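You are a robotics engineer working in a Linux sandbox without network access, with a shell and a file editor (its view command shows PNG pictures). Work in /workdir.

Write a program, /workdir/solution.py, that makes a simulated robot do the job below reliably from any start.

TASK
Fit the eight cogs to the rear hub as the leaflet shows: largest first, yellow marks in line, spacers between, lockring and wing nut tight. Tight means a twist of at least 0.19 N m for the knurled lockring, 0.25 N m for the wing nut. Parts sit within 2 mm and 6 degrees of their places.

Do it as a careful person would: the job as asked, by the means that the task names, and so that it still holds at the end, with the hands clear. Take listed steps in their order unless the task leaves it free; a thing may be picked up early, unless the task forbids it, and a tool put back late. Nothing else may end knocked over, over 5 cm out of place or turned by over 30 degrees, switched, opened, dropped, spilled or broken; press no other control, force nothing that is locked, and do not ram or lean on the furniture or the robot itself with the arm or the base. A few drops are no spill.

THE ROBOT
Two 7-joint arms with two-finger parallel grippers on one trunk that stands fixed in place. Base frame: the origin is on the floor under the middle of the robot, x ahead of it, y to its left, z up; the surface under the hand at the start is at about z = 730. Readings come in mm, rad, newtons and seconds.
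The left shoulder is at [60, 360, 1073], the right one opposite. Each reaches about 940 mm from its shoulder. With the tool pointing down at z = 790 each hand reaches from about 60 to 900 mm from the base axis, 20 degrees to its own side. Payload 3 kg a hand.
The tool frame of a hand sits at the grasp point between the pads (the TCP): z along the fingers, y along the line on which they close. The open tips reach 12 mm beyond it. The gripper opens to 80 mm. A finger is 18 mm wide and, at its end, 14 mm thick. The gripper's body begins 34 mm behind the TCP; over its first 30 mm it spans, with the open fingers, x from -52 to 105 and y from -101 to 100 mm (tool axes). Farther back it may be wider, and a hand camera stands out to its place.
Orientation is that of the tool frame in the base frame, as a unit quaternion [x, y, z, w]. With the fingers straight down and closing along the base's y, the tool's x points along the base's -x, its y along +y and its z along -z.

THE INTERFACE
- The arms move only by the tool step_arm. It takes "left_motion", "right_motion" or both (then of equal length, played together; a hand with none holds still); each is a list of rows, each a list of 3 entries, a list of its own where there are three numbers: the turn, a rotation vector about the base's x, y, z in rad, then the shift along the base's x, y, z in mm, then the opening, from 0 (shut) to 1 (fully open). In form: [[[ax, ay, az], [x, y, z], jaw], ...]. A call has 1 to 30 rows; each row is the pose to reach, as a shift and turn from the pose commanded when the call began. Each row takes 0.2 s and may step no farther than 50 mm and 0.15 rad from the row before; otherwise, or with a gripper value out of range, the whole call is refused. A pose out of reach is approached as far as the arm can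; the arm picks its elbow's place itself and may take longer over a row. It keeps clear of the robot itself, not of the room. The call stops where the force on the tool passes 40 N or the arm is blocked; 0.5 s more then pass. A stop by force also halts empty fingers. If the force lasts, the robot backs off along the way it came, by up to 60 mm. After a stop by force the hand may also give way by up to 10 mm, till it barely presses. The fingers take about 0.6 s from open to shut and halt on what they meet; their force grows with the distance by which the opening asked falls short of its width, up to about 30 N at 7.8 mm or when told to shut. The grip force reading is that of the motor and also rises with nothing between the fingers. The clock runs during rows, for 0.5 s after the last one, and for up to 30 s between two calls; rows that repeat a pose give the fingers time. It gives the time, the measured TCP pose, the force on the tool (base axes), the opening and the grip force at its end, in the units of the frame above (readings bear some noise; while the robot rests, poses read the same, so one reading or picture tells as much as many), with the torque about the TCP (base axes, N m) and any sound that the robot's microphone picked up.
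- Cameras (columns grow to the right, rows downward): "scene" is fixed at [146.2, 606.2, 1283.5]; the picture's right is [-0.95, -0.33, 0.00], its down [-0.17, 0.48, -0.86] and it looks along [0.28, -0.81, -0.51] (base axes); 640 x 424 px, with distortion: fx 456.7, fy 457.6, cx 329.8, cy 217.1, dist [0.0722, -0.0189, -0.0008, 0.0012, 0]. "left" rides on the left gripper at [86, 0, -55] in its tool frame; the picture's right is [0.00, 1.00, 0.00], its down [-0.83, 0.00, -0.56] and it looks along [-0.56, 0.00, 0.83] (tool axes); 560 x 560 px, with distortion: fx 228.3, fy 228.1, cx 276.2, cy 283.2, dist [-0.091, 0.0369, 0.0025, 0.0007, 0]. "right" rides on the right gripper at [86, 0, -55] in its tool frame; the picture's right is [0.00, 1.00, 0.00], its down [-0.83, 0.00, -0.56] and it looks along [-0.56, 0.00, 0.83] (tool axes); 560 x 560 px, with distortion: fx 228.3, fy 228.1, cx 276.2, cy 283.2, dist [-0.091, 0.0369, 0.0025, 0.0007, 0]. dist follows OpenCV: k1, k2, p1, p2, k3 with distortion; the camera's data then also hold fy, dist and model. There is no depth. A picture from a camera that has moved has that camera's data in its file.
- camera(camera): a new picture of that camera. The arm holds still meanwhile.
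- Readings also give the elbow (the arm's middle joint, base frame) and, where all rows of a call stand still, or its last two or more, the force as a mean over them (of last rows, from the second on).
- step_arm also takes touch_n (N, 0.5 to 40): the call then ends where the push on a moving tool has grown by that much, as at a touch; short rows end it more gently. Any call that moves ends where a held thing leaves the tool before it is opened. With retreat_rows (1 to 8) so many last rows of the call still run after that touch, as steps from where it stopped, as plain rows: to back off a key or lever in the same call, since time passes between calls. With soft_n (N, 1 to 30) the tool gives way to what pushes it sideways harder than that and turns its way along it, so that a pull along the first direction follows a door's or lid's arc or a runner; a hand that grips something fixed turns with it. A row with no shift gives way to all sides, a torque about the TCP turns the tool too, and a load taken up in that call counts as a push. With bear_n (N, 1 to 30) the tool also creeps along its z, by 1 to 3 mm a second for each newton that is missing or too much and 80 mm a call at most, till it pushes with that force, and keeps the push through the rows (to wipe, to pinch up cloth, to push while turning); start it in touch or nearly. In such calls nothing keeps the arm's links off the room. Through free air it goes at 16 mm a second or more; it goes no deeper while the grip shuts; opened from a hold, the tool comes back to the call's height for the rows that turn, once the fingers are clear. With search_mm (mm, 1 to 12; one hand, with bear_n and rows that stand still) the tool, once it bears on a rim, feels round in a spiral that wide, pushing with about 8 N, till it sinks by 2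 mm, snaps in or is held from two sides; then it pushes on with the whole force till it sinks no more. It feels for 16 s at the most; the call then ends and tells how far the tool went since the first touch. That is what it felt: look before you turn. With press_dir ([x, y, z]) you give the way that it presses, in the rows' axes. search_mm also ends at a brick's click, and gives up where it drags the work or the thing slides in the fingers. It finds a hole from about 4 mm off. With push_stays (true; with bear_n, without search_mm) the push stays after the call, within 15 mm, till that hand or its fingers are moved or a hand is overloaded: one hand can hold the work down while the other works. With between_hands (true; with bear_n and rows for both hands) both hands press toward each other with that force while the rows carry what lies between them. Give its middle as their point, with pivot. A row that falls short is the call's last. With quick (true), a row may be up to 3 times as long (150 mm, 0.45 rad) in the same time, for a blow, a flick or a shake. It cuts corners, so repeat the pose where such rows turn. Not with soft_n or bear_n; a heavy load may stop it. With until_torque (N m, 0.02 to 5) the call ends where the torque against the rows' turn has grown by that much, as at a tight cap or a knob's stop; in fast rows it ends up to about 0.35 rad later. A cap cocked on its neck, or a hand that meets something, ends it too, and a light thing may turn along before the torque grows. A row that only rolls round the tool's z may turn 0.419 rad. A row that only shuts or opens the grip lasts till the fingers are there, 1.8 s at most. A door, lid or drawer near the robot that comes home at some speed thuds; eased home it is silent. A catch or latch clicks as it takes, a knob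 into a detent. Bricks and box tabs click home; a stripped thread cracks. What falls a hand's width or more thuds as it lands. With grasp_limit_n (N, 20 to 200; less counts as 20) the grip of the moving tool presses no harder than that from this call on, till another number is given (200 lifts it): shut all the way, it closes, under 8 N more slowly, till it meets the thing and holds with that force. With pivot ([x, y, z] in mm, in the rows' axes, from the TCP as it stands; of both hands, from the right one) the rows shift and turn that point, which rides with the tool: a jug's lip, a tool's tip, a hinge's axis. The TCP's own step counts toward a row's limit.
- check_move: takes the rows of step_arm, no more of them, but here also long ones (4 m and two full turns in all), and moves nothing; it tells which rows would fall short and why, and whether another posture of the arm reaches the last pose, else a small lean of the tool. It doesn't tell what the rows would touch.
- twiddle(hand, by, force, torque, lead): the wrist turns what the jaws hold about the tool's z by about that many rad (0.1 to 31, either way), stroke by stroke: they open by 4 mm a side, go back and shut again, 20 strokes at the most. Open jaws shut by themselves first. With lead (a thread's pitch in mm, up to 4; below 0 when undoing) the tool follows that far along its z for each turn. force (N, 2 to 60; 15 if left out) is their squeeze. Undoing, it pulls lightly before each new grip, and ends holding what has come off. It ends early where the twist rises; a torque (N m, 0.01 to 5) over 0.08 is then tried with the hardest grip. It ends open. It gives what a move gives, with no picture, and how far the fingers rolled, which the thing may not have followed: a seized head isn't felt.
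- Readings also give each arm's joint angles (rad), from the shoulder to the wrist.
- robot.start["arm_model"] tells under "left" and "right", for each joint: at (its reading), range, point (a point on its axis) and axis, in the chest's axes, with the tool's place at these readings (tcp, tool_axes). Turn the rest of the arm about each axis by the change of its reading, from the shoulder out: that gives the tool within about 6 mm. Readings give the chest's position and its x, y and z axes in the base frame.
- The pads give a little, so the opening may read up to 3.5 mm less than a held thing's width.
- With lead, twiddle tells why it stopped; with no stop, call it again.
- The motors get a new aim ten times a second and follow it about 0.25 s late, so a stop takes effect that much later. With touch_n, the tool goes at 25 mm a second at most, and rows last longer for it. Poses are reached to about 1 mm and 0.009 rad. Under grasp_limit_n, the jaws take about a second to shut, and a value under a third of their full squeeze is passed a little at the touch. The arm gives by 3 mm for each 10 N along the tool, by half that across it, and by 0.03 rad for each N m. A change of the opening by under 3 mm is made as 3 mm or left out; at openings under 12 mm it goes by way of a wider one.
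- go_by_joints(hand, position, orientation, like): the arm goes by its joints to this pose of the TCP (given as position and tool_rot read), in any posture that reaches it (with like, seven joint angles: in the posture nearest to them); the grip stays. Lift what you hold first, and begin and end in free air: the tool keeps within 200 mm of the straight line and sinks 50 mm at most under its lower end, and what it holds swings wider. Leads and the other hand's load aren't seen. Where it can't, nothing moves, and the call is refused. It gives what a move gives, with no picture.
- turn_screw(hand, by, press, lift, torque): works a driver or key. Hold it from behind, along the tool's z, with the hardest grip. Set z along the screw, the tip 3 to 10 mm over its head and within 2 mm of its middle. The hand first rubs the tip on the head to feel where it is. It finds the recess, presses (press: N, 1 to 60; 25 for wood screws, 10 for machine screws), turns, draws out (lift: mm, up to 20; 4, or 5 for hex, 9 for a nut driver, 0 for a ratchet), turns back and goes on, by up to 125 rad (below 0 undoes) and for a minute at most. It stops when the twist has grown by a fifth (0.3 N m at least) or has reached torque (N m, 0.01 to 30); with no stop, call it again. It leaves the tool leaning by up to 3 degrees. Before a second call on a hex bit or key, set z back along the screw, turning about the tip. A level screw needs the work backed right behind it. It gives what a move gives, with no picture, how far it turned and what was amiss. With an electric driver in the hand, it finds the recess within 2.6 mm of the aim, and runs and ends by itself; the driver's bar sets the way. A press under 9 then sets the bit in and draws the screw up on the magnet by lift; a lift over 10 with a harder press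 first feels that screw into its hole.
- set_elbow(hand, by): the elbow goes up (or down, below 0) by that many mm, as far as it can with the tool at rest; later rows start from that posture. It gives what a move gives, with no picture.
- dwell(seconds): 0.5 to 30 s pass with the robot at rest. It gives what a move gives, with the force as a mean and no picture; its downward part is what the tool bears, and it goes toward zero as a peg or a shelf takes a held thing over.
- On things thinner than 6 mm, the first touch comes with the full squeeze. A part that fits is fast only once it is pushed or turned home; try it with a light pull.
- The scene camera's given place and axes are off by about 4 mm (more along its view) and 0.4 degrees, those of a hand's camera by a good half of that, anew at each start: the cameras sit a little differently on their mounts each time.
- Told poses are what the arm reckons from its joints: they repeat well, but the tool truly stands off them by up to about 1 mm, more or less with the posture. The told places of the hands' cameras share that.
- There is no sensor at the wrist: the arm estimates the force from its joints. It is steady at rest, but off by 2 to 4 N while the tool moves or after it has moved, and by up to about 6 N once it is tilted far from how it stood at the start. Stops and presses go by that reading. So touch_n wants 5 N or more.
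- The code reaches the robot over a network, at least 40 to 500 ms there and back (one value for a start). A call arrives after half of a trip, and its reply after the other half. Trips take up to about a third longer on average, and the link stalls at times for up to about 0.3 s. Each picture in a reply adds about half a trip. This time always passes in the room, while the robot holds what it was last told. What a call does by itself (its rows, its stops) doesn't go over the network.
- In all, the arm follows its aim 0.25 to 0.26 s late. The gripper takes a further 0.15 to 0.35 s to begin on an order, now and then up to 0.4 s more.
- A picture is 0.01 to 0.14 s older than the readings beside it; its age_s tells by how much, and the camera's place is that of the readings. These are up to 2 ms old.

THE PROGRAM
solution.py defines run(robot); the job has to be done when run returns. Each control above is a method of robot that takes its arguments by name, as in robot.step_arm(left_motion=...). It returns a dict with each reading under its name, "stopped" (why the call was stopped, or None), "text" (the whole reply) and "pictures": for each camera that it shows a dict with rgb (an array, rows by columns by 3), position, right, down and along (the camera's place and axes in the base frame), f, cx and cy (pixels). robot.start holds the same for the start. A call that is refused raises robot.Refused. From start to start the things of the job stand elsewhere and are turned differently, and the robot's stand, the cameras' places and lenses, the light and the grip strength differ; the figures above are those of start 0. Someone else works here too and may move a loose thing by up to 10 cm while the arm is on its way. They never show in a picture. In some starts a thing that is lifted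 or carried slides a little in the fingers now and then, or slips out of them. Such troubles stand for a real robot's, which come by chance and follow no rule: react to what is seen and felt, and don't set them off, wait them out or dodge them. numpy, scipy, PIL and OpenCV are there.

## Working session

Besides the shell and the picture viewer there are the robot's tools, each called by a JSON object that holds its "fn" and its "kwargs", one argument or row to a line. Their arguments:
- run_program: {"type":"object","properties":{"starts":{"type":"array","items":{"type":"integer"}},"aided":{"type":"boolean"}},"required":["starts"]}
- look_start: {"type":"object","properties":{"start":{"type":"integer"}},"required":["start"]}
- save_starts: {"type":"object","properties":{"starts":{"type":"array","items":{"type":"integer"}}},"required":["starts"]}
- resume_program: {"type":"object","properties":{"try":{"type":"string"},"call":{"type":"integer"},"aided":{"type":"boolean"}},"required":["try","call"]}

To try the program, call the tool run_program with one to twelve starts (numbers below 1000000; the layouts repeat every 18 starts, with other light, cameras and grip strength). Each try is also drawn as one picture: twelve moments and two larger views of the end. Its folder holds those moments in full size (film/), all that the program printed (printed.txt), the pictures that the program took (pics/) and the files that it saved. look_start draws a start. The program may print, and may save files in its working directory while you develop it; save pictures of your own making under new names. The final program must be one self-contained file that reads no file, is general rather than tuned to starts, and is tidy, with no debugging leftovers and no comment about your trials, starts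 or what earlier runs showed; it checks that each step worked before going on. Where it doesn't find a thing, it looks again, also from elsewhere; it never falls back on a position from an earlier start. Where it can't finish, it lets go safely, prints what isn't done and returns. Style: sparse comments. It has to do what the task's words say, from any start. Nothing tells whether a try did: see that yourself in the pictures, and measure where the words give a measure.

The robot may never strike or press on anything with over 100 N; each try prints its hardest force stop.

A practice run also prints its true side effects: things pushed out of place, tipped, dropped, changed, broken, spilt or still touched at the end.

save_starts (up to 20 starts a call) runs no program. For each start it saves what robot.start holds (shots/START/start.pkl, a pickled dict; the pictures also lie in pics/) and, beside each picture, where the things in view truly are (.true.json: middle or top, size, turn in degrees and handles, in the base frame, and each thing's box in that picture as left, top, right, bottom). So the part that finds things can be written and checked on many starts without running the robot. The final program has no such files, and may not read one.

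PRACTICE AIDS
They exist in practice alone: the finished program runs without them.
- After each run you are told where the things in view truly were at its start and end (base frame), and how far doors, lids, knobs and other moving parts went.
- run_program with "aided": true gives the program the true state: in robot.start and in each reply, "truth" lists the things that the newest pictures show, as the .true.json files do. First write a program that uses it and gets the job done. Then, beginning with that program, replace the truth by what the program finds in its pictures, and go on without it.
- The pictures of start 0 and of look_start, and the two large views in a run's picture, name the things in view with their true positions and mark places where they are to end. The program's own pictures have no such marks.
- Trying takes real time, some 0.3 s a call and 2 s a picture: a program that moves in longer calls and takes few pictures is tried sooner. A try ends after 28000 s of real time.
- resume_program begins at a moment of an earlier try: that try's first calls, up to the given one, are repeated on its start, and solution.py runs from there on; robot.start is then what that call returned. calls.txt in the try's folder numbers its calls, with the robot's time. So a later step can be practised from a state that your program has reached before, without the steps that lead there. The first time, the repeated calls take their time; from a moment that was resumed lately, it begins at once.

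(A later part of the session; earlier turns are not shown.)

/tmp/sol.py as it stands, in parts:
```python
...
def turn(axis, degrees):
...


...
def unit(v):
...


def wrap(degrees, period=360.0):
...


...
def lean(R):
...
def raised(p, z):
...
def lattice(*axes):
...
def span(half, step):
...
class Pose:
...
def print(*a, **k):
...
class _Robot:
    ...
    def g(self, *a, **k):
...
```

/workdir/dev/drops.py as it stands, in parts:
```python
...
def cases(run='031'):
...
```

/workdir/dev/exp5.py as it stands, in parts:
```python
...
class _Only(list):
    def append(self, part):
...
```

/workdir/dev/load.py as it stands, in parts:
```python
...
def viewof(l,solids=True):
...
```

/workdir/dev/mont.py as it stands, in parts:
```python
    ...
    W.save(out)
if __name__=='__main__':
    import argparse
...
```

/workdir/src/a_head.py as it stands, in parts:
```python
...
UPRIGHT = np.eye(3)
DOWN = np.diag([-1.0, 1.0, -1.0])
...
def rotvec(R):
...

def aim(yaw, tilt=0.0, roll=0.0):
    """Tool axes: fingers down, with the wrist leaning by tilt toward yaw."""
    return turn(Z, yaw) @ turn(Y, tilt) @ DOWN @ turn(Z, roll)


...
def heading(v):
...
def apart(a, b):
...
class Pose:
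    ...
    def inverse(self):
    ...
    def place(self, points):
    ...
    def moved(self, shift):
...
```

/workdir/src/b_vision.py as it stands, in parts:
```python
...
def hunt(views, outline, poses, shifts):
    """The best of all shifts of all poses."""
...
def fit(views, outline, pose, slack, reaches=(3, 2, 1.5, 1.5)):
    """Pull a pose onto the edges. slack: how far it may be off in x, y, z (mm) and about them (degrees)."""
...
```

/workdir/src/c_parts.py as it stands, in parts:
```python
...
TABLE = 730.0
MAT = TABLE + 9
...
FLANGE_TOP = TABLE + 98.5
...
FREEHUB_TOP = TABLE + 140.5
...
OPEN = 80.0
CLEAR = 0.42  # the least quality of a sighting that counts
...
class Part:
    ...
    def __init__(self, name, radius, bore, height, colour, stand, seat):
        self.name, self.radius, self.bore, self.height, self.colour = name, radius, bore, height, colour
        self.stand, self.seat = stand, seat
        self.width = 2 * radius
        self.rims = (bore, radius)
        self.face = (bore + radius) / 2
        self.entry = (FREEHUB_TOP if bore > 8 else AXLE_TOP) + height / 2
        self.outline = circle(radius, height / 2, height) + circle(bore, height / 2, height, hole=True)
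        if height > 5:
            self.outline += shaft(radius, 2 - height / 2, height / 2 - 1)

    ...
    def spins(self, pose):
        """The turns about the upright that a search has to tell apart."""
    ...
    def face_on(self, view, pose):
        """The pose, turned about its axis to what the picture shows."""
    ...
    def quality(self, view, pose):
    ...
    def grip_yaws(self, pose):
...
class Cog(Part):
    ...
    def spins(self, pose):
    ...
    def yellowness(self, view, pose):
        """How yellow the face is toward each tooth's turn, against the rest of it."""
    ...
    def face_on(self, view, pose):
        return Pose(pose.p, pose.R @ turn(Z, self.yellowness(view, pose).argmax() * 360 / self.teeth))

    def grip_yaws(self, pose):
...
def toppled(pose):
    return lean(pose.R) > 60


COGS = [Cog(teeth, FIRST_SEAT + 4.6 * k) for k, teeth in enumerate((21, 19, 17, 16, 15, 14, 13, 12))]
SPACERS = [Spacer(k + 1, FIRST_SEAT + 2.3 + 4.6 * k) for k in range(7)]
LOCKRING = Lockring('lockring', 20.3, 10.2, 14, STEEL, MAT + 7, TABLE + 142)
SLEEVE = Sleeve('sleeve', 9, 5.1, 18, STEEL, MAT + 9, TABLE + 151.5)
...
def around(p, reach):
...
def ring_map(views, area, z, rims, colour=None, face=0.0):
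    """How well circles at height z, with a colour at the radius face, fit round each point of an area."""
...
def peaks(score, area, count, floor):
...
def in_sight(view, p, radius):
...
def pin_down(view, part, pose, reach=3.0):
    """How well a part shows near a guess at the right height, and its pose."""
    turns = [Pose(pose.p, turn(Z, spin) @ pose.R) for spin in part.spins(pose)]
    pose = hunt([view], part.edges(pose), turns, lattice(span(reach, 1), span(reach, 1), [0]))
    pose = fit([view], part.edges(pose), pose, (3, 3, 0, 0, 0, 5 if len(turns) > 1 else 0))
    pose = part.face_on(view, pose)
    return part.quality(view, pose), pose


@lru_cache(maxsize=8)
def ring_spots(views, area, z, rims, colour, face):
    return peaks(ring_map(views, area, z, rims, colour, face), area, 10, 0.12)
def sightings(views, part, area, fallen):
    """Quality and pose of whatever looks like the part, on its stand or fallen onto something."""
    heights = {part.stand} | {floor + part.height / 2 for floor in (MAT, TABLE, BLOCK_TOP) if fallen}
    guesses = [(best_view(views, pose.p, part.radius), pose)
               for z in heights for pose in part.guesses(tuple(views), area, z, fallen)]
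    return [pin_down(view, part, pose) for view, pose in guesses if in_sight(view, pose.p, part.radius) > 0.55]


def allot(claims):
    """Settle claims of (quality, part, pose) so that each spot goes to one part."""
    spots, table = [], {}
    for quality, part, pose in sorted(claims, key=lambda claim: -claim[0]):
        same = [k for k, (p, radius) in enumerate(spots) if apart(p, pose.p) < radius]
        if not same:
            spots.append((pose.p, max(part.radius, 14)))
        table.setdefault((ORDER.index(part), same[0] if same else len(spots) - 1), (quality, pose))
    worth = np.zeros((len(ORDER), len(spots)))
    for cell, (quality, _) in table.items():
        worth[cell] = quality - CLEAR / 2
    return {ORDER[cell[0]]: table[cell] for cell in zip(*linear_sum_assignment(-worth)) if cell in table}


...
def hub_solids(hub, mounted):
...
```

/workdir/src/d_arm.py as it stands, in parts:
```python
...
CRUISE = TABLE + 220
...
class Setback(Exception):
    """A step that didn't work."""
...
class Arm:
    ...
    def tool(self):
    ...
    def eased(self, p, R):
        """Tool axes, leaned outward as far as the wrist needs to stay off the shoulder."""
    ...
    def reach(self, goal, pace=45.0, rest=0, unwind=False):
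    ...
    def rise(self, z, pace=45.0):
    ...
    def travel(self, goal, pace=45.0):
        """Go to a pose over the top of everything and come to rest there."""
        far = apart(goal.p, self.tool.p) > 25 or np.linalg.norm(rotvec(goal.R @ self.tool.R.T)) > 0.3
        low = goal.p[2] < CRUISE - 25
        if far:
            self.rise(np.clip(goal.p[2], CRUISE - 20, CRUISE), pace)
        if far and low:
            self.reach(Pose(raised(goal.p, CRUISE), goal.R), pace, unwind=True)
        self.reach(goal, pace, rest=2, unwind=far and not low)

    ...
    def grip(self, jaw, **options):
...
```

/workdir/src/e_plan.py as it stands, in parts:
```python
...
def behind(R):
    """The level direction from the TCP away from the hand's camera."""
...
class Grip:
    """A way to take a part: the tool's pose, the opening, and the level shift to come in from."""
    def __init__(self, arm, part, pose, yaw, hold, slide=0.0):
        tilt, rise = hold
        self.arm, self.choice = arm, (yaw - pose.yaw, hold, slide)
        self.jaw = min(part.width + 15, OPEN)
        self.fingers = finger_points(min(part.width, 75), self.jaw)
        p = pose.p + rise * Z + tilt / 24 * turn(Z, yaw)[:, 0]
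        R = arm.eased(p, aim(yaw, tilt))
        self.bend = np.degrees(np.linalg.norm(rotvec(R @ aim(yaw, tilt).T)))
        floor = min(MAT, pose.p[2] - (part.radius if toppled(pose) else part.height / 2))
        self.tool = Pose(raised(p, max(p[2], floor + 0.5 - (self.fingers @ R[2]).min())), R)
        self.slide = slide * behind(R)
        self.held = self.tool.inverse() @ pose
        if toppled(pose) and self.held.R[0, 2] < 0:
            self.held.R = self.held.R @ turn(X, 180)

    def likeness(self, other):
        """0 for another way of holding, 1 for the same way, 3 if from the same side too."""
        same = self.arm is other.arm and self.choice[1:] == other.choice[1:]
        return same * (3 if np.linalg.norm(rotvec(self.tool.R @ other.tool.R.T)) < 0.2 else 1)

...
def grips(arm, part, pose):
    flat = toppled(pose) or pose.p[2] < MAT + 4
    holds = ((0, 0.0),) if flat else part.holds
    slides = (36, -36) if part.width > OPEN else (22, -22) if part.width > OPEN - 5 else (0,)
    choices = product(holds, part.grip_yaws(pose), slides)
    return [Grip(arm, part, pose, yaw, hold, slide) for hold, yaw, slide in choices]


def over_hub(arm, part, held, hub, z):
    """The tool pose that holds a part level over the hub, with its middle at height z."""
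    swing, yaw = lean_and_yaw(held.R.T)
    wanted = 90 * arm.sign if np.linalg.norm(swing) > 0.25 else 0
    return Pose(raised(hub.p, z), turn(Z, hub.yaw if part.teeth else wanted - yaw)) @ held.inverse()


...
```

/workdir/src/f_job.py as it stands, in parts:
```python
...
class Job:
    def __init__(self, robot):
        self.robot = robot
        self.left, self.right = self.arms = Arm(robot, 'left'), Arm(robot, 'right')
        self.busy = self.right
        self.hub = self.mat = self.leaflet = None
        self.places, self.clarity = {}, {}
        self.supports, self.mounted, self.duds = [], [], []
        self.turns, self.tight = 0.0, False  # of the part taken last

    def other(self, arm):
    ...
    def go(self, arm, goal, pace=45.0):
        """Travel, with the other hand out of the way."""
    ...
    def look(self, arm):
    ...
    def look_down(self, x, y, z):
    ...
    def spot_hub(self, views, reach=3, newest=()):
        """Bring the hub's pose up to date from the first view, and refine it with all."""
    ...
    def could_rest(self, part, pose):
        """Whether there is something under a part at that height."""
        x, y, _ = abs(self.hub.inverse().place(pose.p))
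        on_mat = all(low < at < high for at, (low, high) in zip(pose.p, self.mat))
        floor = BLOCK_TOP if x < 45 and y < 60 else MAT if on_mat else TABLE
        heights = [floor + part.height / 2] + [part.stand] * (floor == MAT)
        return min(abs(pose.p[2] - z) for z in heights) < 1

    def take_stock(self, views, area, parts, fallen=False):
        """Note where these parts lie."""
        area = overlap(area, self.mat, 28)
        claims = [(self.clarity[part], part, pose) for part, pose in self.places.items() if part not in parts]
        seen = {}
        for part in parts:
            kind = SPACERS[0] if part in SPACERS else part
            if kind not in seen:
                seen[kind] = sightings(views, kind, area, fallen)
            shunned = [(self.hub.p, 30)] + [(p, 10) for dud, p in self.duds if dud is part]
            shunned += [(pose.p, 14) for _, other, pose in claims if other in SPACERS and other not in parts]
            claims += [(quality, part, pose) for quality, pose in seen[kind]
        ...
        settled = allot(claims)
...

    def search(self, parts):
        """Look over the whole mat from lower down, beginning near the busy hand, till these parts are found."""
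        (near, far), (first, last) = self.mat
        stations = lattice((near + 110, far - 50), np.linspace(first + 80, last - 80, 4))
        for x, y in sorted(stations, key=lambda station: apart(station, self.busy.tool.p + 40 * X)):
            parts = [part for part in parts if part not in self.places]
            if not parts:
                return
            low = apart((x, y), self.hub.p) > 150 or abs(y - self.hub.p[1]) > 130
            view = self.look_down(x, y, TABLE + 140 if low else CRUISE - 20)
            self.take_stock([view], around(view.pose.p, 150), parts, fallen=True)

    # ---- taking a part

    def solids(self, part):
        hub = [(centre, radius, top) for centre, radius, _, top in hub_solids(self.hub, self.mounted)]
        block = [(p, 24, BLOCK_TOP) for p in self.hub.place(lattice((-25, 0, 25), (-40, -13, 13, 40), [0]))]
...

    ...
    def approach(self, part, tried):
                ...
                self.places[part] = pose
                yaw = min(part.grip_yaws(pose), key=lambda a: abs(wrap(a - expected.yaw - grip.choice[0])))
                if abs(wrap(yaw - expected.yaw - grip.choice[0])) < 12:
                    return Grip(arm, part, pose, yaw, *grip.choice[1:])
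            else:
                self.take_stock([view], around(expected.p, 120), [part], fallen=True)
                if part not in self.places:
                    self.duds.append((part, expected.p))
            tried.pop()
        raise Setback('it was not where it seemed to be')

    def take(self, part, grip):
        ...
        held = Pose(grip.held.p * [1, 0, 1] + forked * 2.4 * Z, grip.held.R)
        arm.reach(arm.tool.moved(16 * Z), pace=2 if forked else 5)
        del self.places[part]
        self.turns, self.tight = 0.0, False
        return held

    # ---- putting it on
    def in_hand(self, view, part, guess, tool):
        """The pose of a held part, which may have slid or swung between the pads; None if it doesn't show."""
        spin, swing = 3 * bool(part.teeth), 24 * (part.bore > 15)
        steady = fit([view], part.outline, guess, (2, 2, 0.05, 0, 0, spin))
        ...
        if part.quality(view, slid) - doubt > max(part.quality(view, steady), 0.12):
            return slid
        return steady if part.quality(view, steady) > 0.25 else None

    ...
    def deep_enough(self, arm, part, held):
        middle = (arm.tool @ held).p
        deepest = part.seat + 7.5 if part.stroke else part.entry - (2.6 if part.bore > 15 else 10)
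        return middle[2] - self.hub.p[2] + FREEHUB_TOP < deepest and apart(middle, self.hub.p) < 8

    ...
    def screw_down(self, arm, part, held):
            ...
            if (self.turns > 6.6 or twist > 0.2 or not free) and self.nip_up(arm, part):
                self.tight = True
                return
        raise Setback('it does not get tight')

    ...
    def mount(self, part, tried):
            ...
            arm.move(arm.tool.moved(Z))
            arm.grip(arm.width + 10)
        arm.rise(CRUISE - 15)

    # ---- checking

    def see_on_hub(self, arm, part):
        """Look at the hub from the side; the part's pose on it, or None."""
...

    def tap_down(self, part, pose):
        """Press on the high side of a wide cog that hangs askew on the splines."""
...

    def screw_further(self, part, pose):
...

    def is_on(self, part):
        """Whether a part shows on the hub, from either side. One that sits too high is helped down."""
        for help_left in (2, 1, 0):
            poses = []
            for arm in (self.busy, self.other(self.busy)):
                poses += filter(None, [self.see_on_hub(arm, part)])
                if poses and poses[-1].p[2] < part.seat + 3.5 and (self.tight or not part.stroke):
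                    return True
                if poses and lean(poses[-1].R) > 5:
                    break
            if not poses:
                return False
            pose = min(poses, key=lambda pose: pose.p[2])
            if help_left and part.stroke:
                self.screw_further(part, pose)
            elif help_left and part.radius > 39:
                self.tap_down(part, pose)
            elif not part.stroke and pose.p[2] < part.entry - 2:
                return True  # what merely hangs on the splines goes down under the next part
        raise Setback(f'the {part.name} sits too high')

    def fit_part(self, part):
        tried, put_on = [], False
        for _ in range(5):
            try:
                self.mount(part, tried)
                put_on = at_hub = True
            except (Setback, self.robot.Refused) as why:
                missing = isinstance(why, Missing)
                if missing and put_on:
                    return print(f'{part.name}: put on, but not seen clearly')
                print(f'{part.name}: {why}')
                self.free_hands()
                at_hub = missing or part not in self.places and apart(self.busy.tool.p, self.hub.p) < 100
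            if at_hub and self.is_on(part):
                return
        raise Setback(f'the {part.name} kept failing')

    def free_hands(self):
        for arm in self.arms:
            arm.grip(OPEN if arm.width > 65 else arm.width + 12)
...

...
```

```bash
cd /workdir; cat > /tmp/d3.py <<'E'
exec(open('/workdir/dev/drops.py').read())
def sloping(side, angle): return turn(turn(Z, side)[:, 1], angle)
def one(views, part, guesses, shifts):
    pose = hunt(views, part.outline, [Pose(g.p, g.R @ turn(Z, s)) for g in guesses for s in part.spins(g)], shifts)
    for reaches in ((4,3,3),(2,2,1.5,1.5)): pose = fit(views, part.outline, pose, (2,2,3,6,6,4*bool(part.teeth)),reaches)
    w=np.array([in_sight(v,pose.p,part.radius)*max(unit(v.pose.p-pose.p)@pose.R[:,2],0.05) for v in views])
    v=views[w.argmax()]
    pose = part.face_on(v, pose)
    q=np.array([part.quality(v,pose) for v in views])
    return q@w/max(w.sum(),0.8), q, pose, (part.yellowness(v,pose).max() if part.teeth else 0)
def onmat(views,part,p):
    up=np.mean([v.pose.p for v in views],0)-p
    shifts=lattice(span(1.5,1.5),span(1.5,1.5),span(13.5,3))@[X,Y,up/up[2]]
    G=[[Pose(p)]]+[[Pose(p,sloping(side+off,a)) for a,off in ((12,0),(22,-15),(22,15),(32,-15),(32,15))] for side in range(0,360,60)]
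    return max((one(views,part,g,shifts) for g in G),key=lambda r:r[0])
def onhub(views,part,H):
    def hang(side,a): return Pose(raised(H+min(16.5*np.cos(np.radians(a))-5,a*0.6)*turn(Z,side)[:,0],part.entry-a/9),sloping(side,a))
    G=[[hang(side+off,a) for a in (0,10,20,30,39,48) for off in (-15,0,15)] for side in range(0,360,45)]
    return max((one(views,part,g,lattice(*[span(1.2,1.2)]*3)) for g in G),key=lambda r:r[0])
if __name__=='__main__':
  for c in cases():
    part=c['part']
    if part.bore<15 or len(sys.argv)>1 and not c['hub']: continue
    V=tuple(viewof(l) for l in c['ls']); t=c['true'][0]; t0=time.time()
    if c['hub']:
        res=[onhub(V,part,c['ls'][-1]['hubpose'].p)]
    else:
        area=around(c['at'],150)
        res=[onmat(V,part,raised(xy,MAT+14)) for xy in peaks(ring_map(V,area,MAT+14,part.rims,part.colour,part.face),area,7,0.2)]
    res.sort(key=lambda r:-r[0])
    good=[r for r in res if np.linalg.norm(r[2].p-t)<7]; bad=[r for r in res if np.linalg.norm(r[2].p-t)>=7 and not (part in SPACERS and not c['hub'] and abs(r[2].p[2]-756.5)<5)]
    f=lambda r:'%.2f (%.2f %.2f) d %s l%.0f y%.0f'%(r[0],*r[1],np.round(r[2].p-t,1),lean(r[2].R),wrap(r[2].yaw-90-c['true'][1]+180)*bool(part.teeth))
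    print('%-7s %-8s %3d %3d'%(c['id'],part.name[:8],t[2],c['true'][2]),f(good[0]) if good else '---','| BAD %.2f l%.0f'%(bad[0][0],lean(bad[0][2].R)) if bad else '','%.1fs'%(time.time()-t0))
E
python3 /tmp/d3.py | sed -E 's/ +/ /g'
```

```text
0:58 spacer 1 740 180 0.77 (0.76 0.77) d [0.4 0.3 2.8] l4 y0 1.3s
0:87 16-tooth 759 34 0.67 (0.66 0.67) d [-0.1 0.9 1.1] l34 y11 | BAD 0.47 l11 5.7s
1:52 17-tooth 787 68 --- | BAD 0.22 l30 1.3s
1:70 13-tooth 754 30 0.80 (0.81 0.79) d [-0.1 -0.7 0.3] l30 y-8 | BAD 0.45 l25 3.1s
1:90 19-tooth 753 20 0.81 (0.80 0.82) d [-0.5 -0.4 -0.3] l20 y3 | BAD 0.19 l47 4.0s
1:115 spacer 3 865 48 0.65 (0.72 0.39) d [-0.3 0.4 -1.4] l43 y0 0.4s
2:55 spacer 1 740 0 0.79 (0.83 0.76) d [ 1.4 -0.3 1.9] l2 y-0 1.0s
2:77 16-tooth 761 169 0.75 (0.74 0.77) d [ 1. -0.7 2.1] l11 y113 | BAD 0.21 l18 2.8s
2:94 13-tooth 753 27 0.51 (0.50 0.52) d [ 0.8 -0.7 1.9] l27 y-34 | BAD 0.40 l10 4.8s
2:117 12-tooth 866 49 0.68 (0.74 0.27) d [ 0.4 -0.3 0.3] l49 y-21 1.6s
3:52 14-tooth 756 32 0.81 (0.82 0.80) d [-0.1 0.2 0.4] l32 y3 | BAD 0.42 l8 4.9s
3:73 spacer 7 748 21 0.85 (0.79 0.90) d [0.5 0.2 3.7] l22 y0 | BAD 0.84 l1 1.1s
3:93 12-tooth 740 0 0.66 (0.49 0.80) d [-0.3 0.2 0.1] l0 y0 | BAD 0.50 l10 2.8s
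3:117 19-tooth 866 47 0.67 (0.76 0.58) d [ 0.2 -0.9 0.2] l47 y1 1.5s
4:82 spacer 1 740 0 0.79 (0.82 0.76) d [-0.3 0.2 3.2] l4 y0 1.2s
4:103 19-tooth 764 1 0.82 (0.82 0.83) d [-0.5 -0.4 0.5] l1 y0 | BAD 0.36 l8 4.6s
4:121 15-tooth 759 143 0.77 (0.76 0.78) d [ 0.3 -1.1 2. ] l37 y-95 | BAD 0.30 l22 3.4s
5:53 19-tooth 759 29 0.79 (0.81 0.76) d [0.1 0.7 1.7] l29 y-4 | BAD 0.36 l7 5.1s
5:70 17-tooth 756 26 0.67 (0.70 0.65) d [ 0.6 0.5 -0.4] l26 y6 | BAD 0.31 l17 5.8s
5:87 14-tooth 754 29 0.45 (0.39 0.50) d [0.5 0.9 0.5] l28 y-4 | BAD 0.47 l8 4.7s
5:111 spacer 3 865 47 0.61 (0.72 0.21) d [ 0.2 0.1 -0.6] l48 y-0 0.4s
6:50 13-tooth 740 0 0.80 (0.79 0.80) d [-0. 1.2 1.5] l1 y-0 | BAD 0.44 l16 4.7s
6:67 15-tooth 754 25 0.78 (0.79 0.76) d [0.8 0.2 1.7] l26 y6 | BAD 0.23 l20 6.2s
6:88 12-tooth 740 180 0.70 (0.69 0.72) d [0.3 0.2 0.4] l2 y-30 | BAD 0.43 l7 1.3s
6:112 spacer 7 865 47 0.53 (0.57 0.66) d [1.5 0.4 1.3] l48 y0 0.4s
7:51 12-tooth 751 26 0.74 (0.72 0.77) d [ 0.9 -0.7 2. ] l26 y1 | BAD 0.54 l12 2.5s
7:72 spacer 3 753 36 0.67 (0.70 0.65) d [-1.1 -0.1 -3. ] l33 y-0 1.0s
7:92 16-tooth 758 32 0.59 (0.60 0.59) d [ 1.4 -0.8 1.4] l32 y7 | BAD 0.48 l11 5.0s
7:115 15-tooth 866 50 0.55 (0.57 0.34) d [ 0.4 -2. -1.7] l49 y10 1.6s
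8:54 14-tooth 756 32 0.72 (0.76 0.67) d [ 0.1 -0.2 1.4] l30 y3 | BAD 0.51 l8 4.0s
8:73 19-tooth 764 1 0.77 (0.75 0.80) d [-0. -0.5 0.3] l1 y-0 | BAD 0.40 l9 4.6s
8:93 spacer 2 740 0 0.77 (0.81 0.73) d [0.7 0.9 4.5] l5 y0 1.0s
8:117 16-tooth 866 48 0.64 (0.81 0.47) d [0.9 0.4 0.6] l48 y-2 1.6s
9:59 12-tooth 740 0 0.70 (0.64 0.77) d [ 0.5 0.3 -1.6] l2 y0 | BAD 0.49 l8 1.3s
9:77 17-tooth 759 9 0.78 (0.77 0.79) d [ 0.2 -1. 1.8] l9 y-1 | BAD 0.22 l38 3.2s
9:94 14-tooth 764 1 0.58 (0.58 0.58) d [-0.1 -0.4 0.8] l2 y-0 | BAD 0.42 l12 4.6s
9:116 spacer 4 864 47 0.68 (0.77 0.27) d [1.4 0.5 0.1] l48 y-0 0.4s
10:53 19-tooth 740 0 0.44 (0.58 0.29) d [ 0.1 -0.8 0.1] l2 y-0 | BAD 0.29 l1 5.1s
10:74 12-tooth 740 0 0.50 (0.38 0.62) d [ 0.8 -2.8 5.8] l2 y0 | BAD 0.51 l7 2.0s
10:98 15-tooth 747 167 0.79 (0.77 0.81) d [ 0.5 -1.1 0.6] l13 y23 | BAD 0.21 l45 3.3s
10:123 spacer 2 864 47 0.70 (0.32 0.78) d [-0.9 0.3 0.6] l47 y-0 0.4s
11:53 19-tooth 764 0 0.60 (0.60 0.60) d [-0.2 -0.4 -1. ] l0 y-0 | BAD 0.41 l12 3.9s
11:70 13-tooth 754 30 0.81 (0.82 0.80) d [-0.7 -0.7 0.7] l30 y-7 | BAD 0.38 l31 4.2s
11:90 12-tooth 748 162 0.76 (0.73 0.79) d [ 0.1 -0.5 0.4] l19 y-59 | BAD 0.53 l14 3.6s
11:114 spacer 6 866 46 0.76 (0.82 0.51) d [-0.3 1. 0.6] l46 y0 0.6s
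```

```bash
cd /workdir; cp -r src /tmp/src_before; python3 - <<'E'
def edit(p,pairs):
    s=open(p).read()
    for a,b in pairs:
        if isinstance(a,tuple):
            i=s.index(a[0]); j=s.index(a[1],i) if a[1] else len(s); s=s[:i]+b+s[j:]
        else:
            assert s.count(a)==1,a
            s=s.replace(a,b)
    open(p,'w').write(s)
edit('src/a_head.py',[('''def aim(yaw''','''def sloping(side, degrees):
    """Axes whose z leans toward a side."""
    return turn(turn(Z, side)[:, 1], degrees)


def angle_between(R, other):
    return np.degrees(np.linalg.norm(rotvec(R @ other.T)))


def aim(yaw''')])
edit('src/c_parts.py',[
('''        return Pose(pose.p, pose.R @ turn(Z, self.yellowness(view, pose).argmax() * 360 / self.teeth))
''','''        yellow = self.yellowness(view, pose)
        return Pose(pose.p, pose.R @ turn(Z, yellow.argmax() * 360 / self.teeth)) if yellow.max() > 0.15 else pose
'''),
('''    return lean(pose.R) > 60
''','''    return lean(pose.R) > 60


def askew(pose):
    return 6 < lean(pose.R) <= 60
'''),
('''    turns = [Pose(pose.p, turn(Z, spin) @ pose.R) for spin in part.spins(pose)]
''','''    axis = Z if toppled(pose) else pose.R[:, 2]
    turns = [Pose(pose.p, turn(axis, spin) @ pose.R) for spin in part.spins(pose)]
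'''),
('''@lru_cache(maxsize=8)
def ring_spots''','''def tumbled(views, part, groups, shifts):
    """Quality and pose of a ring at any slope, from two views. Each group of guesses gets its own try."""
    found = []
    for guesses in groups:
        turns = [Pose(pose.p, pose.R @ turn(Z, spin)) for pose in guesses for spin in part.spins(pose)]
        pose = hunt(views, part.outline, turns, shifts)
        pose = fit(views, part.outline, pose, (2, 2, 3, 6, 6, 4 * bool(part.teeth)), (4, 3, 3, 2, 2, 1.5, 1.5))
        weights = np.array([in_sight(view, pose.p, part.radius) * max(unit(view.pose.p - pose.p) @ pose.R[:, 2], 0.05)
                            for view in views])
        quality = weights @ [part.quality(view, pose) for view in views] / max(weights.sum(), 0.8)
        found.append((quality, part.face_on(views[weights.argmax()], pose)))
    return max(found, key=lambda sighting: sighting[0])


def leaning(views, part, p):
    """A ring that leans on something near p."""
    up = np.mean([view.pose.p for view in views], 0) - p
    slopes = ((12, 0), (22, -15), (22, 15), (32, -15), (32, 15))
    groups = [[Pose(p, sloping(side + off, angle)) for angle, off in slopes] for side in range(0, 360, 60)]
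    shifts = lattice(span(1.5, 1.5), span(1.5, 1.5), span(13.5, 3)) @ [X, Y, up / up[2]]
    return tumbled(views, part, [[Pose(p)], *groups], shifts)


def hanging(views, part, hub):
    """A ring round the axle that lies on the freehub, or hangs over its edge."""
    def hung(side, angle):
        out = min(part.bore * np.cos(np.radians(angle)) - 5, 0.6 * angle) * turn(Z, side)[:, 0]
        return Pose(raised(hub.p + out, part.entry - angle / 9), sloping(side, angle) @ hub.R)
    groups = [[hung(side + off, angle) for angle in (0, 10, 20, 30, 39, 48) for off in (-15, 0, 15)]
              for side in range(0, 360, 45)]
    return tumbled(views, part, groups, lattice(*[span(1.2, 1.2)] * 3))


@lru_cache(maxsize=8)
def ring_spots'''),
('''    return [pin_down(view, part, pose) for view, pose in guesses if in_sight(view, pose.p, part.radius) > 0.55]
''','''    found = [pin_down(view, part, pose) for view, pose in guesses if in_sight(view, pose.p, part.radius) > 0.55]
    if fallen and part.splined and len(views) > 1:
        aslant = [leaning(views, part, pose.p) for pose in part.guesses(tuple(views), area, MAT + 14, fallen)[:7]]
        found += [(quality - 0.04, pose) for quality, pose in aslant if askew(pose) or pose.p[2] > part.stand + 4]
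    return found
'''),
('''        same = [k for k, (p, radius) in enumerate(spots) if apart(p, pose.p) < radius]
        if not same:
            spots.append((pose.p, max(part.radius, 14)))
''','''        same = [k for k, (p, radius) in enumerate(spots) if apart(p, pose.p) < (12 if askew(pose) else radius)]
        if not same:
            spots.append((pose.p, 12 if askew(pose) else max(part.radius, 14)))
'''),
('''        self.width = 2 * radius
''','''        self.width, self.splined = 2 * radius, bore > 15
'''),
])
edit('src/d_arm.py',[('np.linalg.norm(rotvec(goal.R @ self.tool.R.T)) > 0.3','angle_between(goal.R, self.tool.R) > 17')])
edit('src/e_plan.py',[
(('        p = pose.p + rise * Z','        floor = min('),'''        slope = sloping(heading(pose.R[:, 2]), lean(pose.R)) if askew(pose) else UPRIGHT
        p, wanted = pose.p + slope @ (rise * Z + tilt / 24 * turn(Z, yaw)[:, 0]), slope @ aim(yaw, tilt)
        R = arm.eased(p, wanted)
        self.bend = angle_between(R, wanted) + max(lean(wanted @ DOWN) - max(tilt, 36), 0)
'''),
('self.slide = slide * behind(R)','self.slide = slide * slope @ behind(slope.T @ R)'),
('np.linalg.norm(rotvec(self.tool.R @ other.tool.R.T)) < 0.2','angle_between(self.tool.R, other.tool.R) < 12'),
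(('    flat = toppled(pose) or','def over_hub'),'''    flat = toppled(pose) or pose.p[2] < MAT + 4 and not askew(pose)
    holds = ((0, 0.0),) if flat else part.holds + ((0, 7.0),) * (askew(pose) and part.holds[0][0] > 0)
    slides = (36, -36) if part.width > OPEN else (22, -22) if part.width > OPEN - 5 else (0,)
    yaws = [yaw for yaw in part.grip_yaws(pose) if flat or abs(turn(Z, yaw)[:, 1] @ pose.R[:, 2]) < 0.18]
    return [Grip(arm, part, pose, yaw, hold, slide) for hold, yaw, slide in product(holds, yaws, slides)]


'''),
])
edit('src/f_job.py',[
('''        self.turns, self.tight = 0.0, False  # of the part taken last
''','''        self.turns, self.put_on = 0.0, False  # of the part taken last
        self.lost_at = self.right.tool.p
'''),
('''        x, y, _ = abs(self.hub.inverse().place(pose.p))
''','''        if part.splined and (askew(pose) or pose.p[2] > part.stand + 4):
            return True
        x, y, _ = abs(self.hub.inverse().place(pose.p))
'''),
('''        claims = [(self.clarity[part], part, pose) for part, pose in self.places.items() if part not in parts]
''','''        claims = [(min(self.clarity[part], 0.6), part, pose) for part, pose in self.places.items() if part not in parts]
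'''),
(('    def search(self, parts):','    # ---- taking a part'),'''    def search(self, parts):
        """Look over the whole mat from lower down, beginning where a thing was lost, till these parts are found."""
        (near, far), (first, last) = self.mat
        stations = lattice((near + 110, far - 50), np.linspace(first + 80, last - 80, 4))
        likeliest = np.clip(self.lost_at[:2] + [40, 0], stations[0], stations[-1])
        for x, middle in sorted([likeliest, *stations], key=lambda station: apart(station, likeliest)):
            parts = [part for part in parts if part not in self.places]
            if not parts:
                return
            views = []
            for y in (middle - 40, middle + 40):
                low = apart((x, y), self.hub.p) > 150 or abs(y - self.hub.p[1]) > 130
                views.append(self.look_down(x, y, TABLE + 140 if low else CRUISE - 20))
            self.take_stock(views, around((x - 40, middle), 150), parts, fallen=True)

'''),
(('                yaw = min(part.grip_yaws(pose)','            tried.pop()'),'''                yaw = min(part.grip_yaws(pose), key=lambda a: abs(wrap(a - expected.yaw - grip.choice[0])))
                final = Grip(arm, part, pose, yaw, *grip.choice[1:])
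                if angle_between(final.tool.R, grip.tool.R) < 12:
                    return final
            else:
                self.lost_at = expected.p
                self.take_stock([view], around(expected.p, 120), [part], fallen=True)
                if part not in self.places:
                    self.duds.append((part, expected.p))
'''),
('''        arm.reach(arm.tool.moved(16 * Z), pace=2 if forked else 5)
        del self.places[part]
        self.turns, self.tight = 0.0, False
''','''        del self.places[part]
        self.turns, self.put_on = 0.0, False
        arm.reach(arm.tool.moved((85 if arm.tool.p[2] > FLANGE_TOP else 16) * Z), pace=2 if forked else 5)
'''),
('24 * (part.bore > 15)','24 * part.splined'),
('''            return slid
        return steady if''','''            return part.face_on(view, slid) if part.teeth else slid
        return steady if'''),
('(2.6 if part.bore > 15 else 10)','(2.6 if part.splined else 10)'),
('''                self.tight = True
''','''                self.put_on = True
'''),
('''            arm.grip(arm.width + 10)
        arm.rise(CRUISE - 15)
''','''            arm.grip(arm.width + 10)
        self.put_on = True
        arm.rise(CRUISE - 15)
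'''),
(('    def see_on_hub(self, arm, part):','    def tap_down'),'''    def look_at_hub(self, arm, part):
        arm.jaw = OPEN
        beside = raised(self.hub.p + 125 * arm.sign * Y, max(part.seat, FREEHUB_TOP) + 25)
        self.go(arm, Pose(beside, aim(90 * arm.sign, 34)))
        view = self.look(arm)
        if not (part.stroke and self.spot_hub([view], 12, [part])):
            any(self.spot_hub([view], reach) for reach in (3, 20))
        view.solids = hub_solids(self.hub, self.mounted)
        return view

    def see_on_hub(self, arm, part):
        """Look at the hub from the side; the part's pose on it, or None."""
        view = self.look_at_hub(arm, part)
        play = 2 * part.splined
        seat = Pose(raised(self.hub.p, part.seat), self.hub.R)
        tilts = [Pose(seat.p, sloping(side, 9) @ seat.R) for side in range(0, 360, 45) if play]
        heights = np.arange(-2, max(part.entry - part.seat, 6) + 2, 0.5)
        pose = hunt([view], part.outline, [seat] + tilts, lattice(span(1.5, 1.5), [0], heights))
        pose = fit([view], part.outline, pose, (1, 0.3, 2, play, play, 0))
        return part.face_on(view, pose) if part.quality(view, pose) > part.plain else None

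    def lies_on_top(self, part):
        """Whether a cog or spacer is caught on top of the freehub. If so, it can be taken from there."""
        if not part.splined:
            return False
        views = [self.look_at_hub(arm, part) for arm in (self.busy, self.other(self.busy))]
        quality, pose = hanging(views, part, self.hub)
        if quality < CLEAR or pose.p[2] < part.entry - 2 and apart(pose.p, self.hub.p) < 3:
            return False
        self.places[part], self.clarity[part] = pose if askew(pose) else Pose(pose.p, turn(Z, pose.yaw)), quality
        return True

'''),
(('    def is_on(self, part):','    def free_hands'),'''    def is_on(self, part):
        """Whether a part shows on the hub, from either side. One that sits too high is helped down."""
        for help_left in (2, 1, 0):
            poses = []
            for arm in (self.busy, self.other(self.busy)):
                poses += filter(None, [self.see_on_hub(arm, part)])
                if poses and poses[-1].p[2] < part.seat + 3.5 and (self.put_on or not part.stroke):
                    return True
                if poses and lean(poses[-1].R) > 5:
                    break
            if not poses:
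                return False
            pose = min(poses, key=lambda pose: pose.p[2])
            if part.stroke and not self.turns:
                self.places[part], self.clarity[part] = pose, CLEAR
                return False
            if help_left and part.stroke:
                self.screw_further(part, pose)
            elif help_left and part.radius > 39:
                self.tap_down(part, pose)
            elif not part.stroke and pose.p[2] < part.entry - 2:
                return True  # what merely hangs on the splines goes down under the next part
        self.put_on = False
        raise Setback('it sits too high')

    def fit_part(self, part):
        tried, at_hub, self.put_on = [], False, False
        for _ in range(6):
            try:
                if at_hub and not self.lies_on_top(part) and self.is_on(part):
                    return
                self.mount(part, tried)
                at_hub = True
                if self.is_on(part):
                    return
            except (Setback, self.robot.Refused) as why:
                missing = isinstance(why, Missing)
                if missing and self.put_on:
                    return print(f'{part.name}: put on, but not seen clearly')
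                print(f'{part.name}: {why}')
                self.lost_at = self.busy.tool.p
                at_hub = missing or part not in self.places and apart(self.lost_at, self.hub.p) < 140
                self.free_hands()
        raise Setback(f'the {part.name} kept failing')

'''),
])
E
grep -n "bore > 15\|self.tight" src/*.py; sed -n '/def in_hand/,/def line_up/p' src/f_job.py
```

```text
src/c_parts.py:29:        self.width, self.splined = 2 * radius, bore > 15
    def in_hand(self, view, part, guess, tool):
        """The pose of a held part, which may have slid or swung between the pads; None if it doesn't show."""
        spin, swing = 3 * bool(part.teeth), 24 * part.splined
        steady = fit([view], part.outline, guess, (2, 2, 0.05, 0, 0, spin))
        swings = [Pose(guess.p, turn(tool.R[:, 1], angle) @ guess.R) for angle in span(swing, 4)]
        slid = hunt([view], part.outline, swings, lattice(span(6, 1.5), [0], span(6, 1.5)) @ tool.R.T)
        slid = fit([view], part.outline, slid, (2, 2, 2, swing / 8, swing / 8, spin))
        doubt = 0.12 if part.radius > 15 else 0.3  # the distance of a small thing is hard to tell
        if part.quality(view, slid) - doubt > max(part.quality(view, steady), 0.12):
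            return part.face_on(view, slid) if part.teeth else slid
        return steady if part.quality(view, steady) > 0.25 else None

    def line_up(self, arm, part, held):
```

```bash
cd /workdir; ls; ls src dev; wc -l src/*; cat dev/build.sh
```

```text
dev
pics
runs
shots
solution.py
src
start0
dev:
base.py
build.sh
bundle.py
cam.py
drops.py
exp1.py
exp2.py
exp3.py
exp4.py
exp5.py
exp6.py
exp7.py
fit.py
foot.pkl
kin.py
lg
load.py
mont.py
p.py
pnp.py
pr
sm
survey.py

src:
a_head.py
b_vision.py
c_parts.py
d_arm.py
e_plan.py
f_job.py
z_log.py
   87 src/a_head.py
  266 src/b_vision.py
  400 src/c_parts.py
  173 src/d_arm.py
   94 src/e_plan.py
  520 src/f_job.py
  109 src/z_log.py
 1649 total
#!/bin/bash
# build.sh [clean | expfile]
cd /workdir
cat src/[a-y]_*.py > /tmp/sol.py
if [ "$1" != clean ]; then
python3 - "$1" <<'P'
import sys
z=open('/workdir/src/z_log.py').read()
if sys.argv[1]: z=z.replace('#EXP',open(sys.argv[1]).read())
open('/tmp/sol.py','a').write(z)
P
fi
python3 -m py_compile /tmp/sol.py && cp /tmp/sol.py solution.py && wc -l solution.py
```

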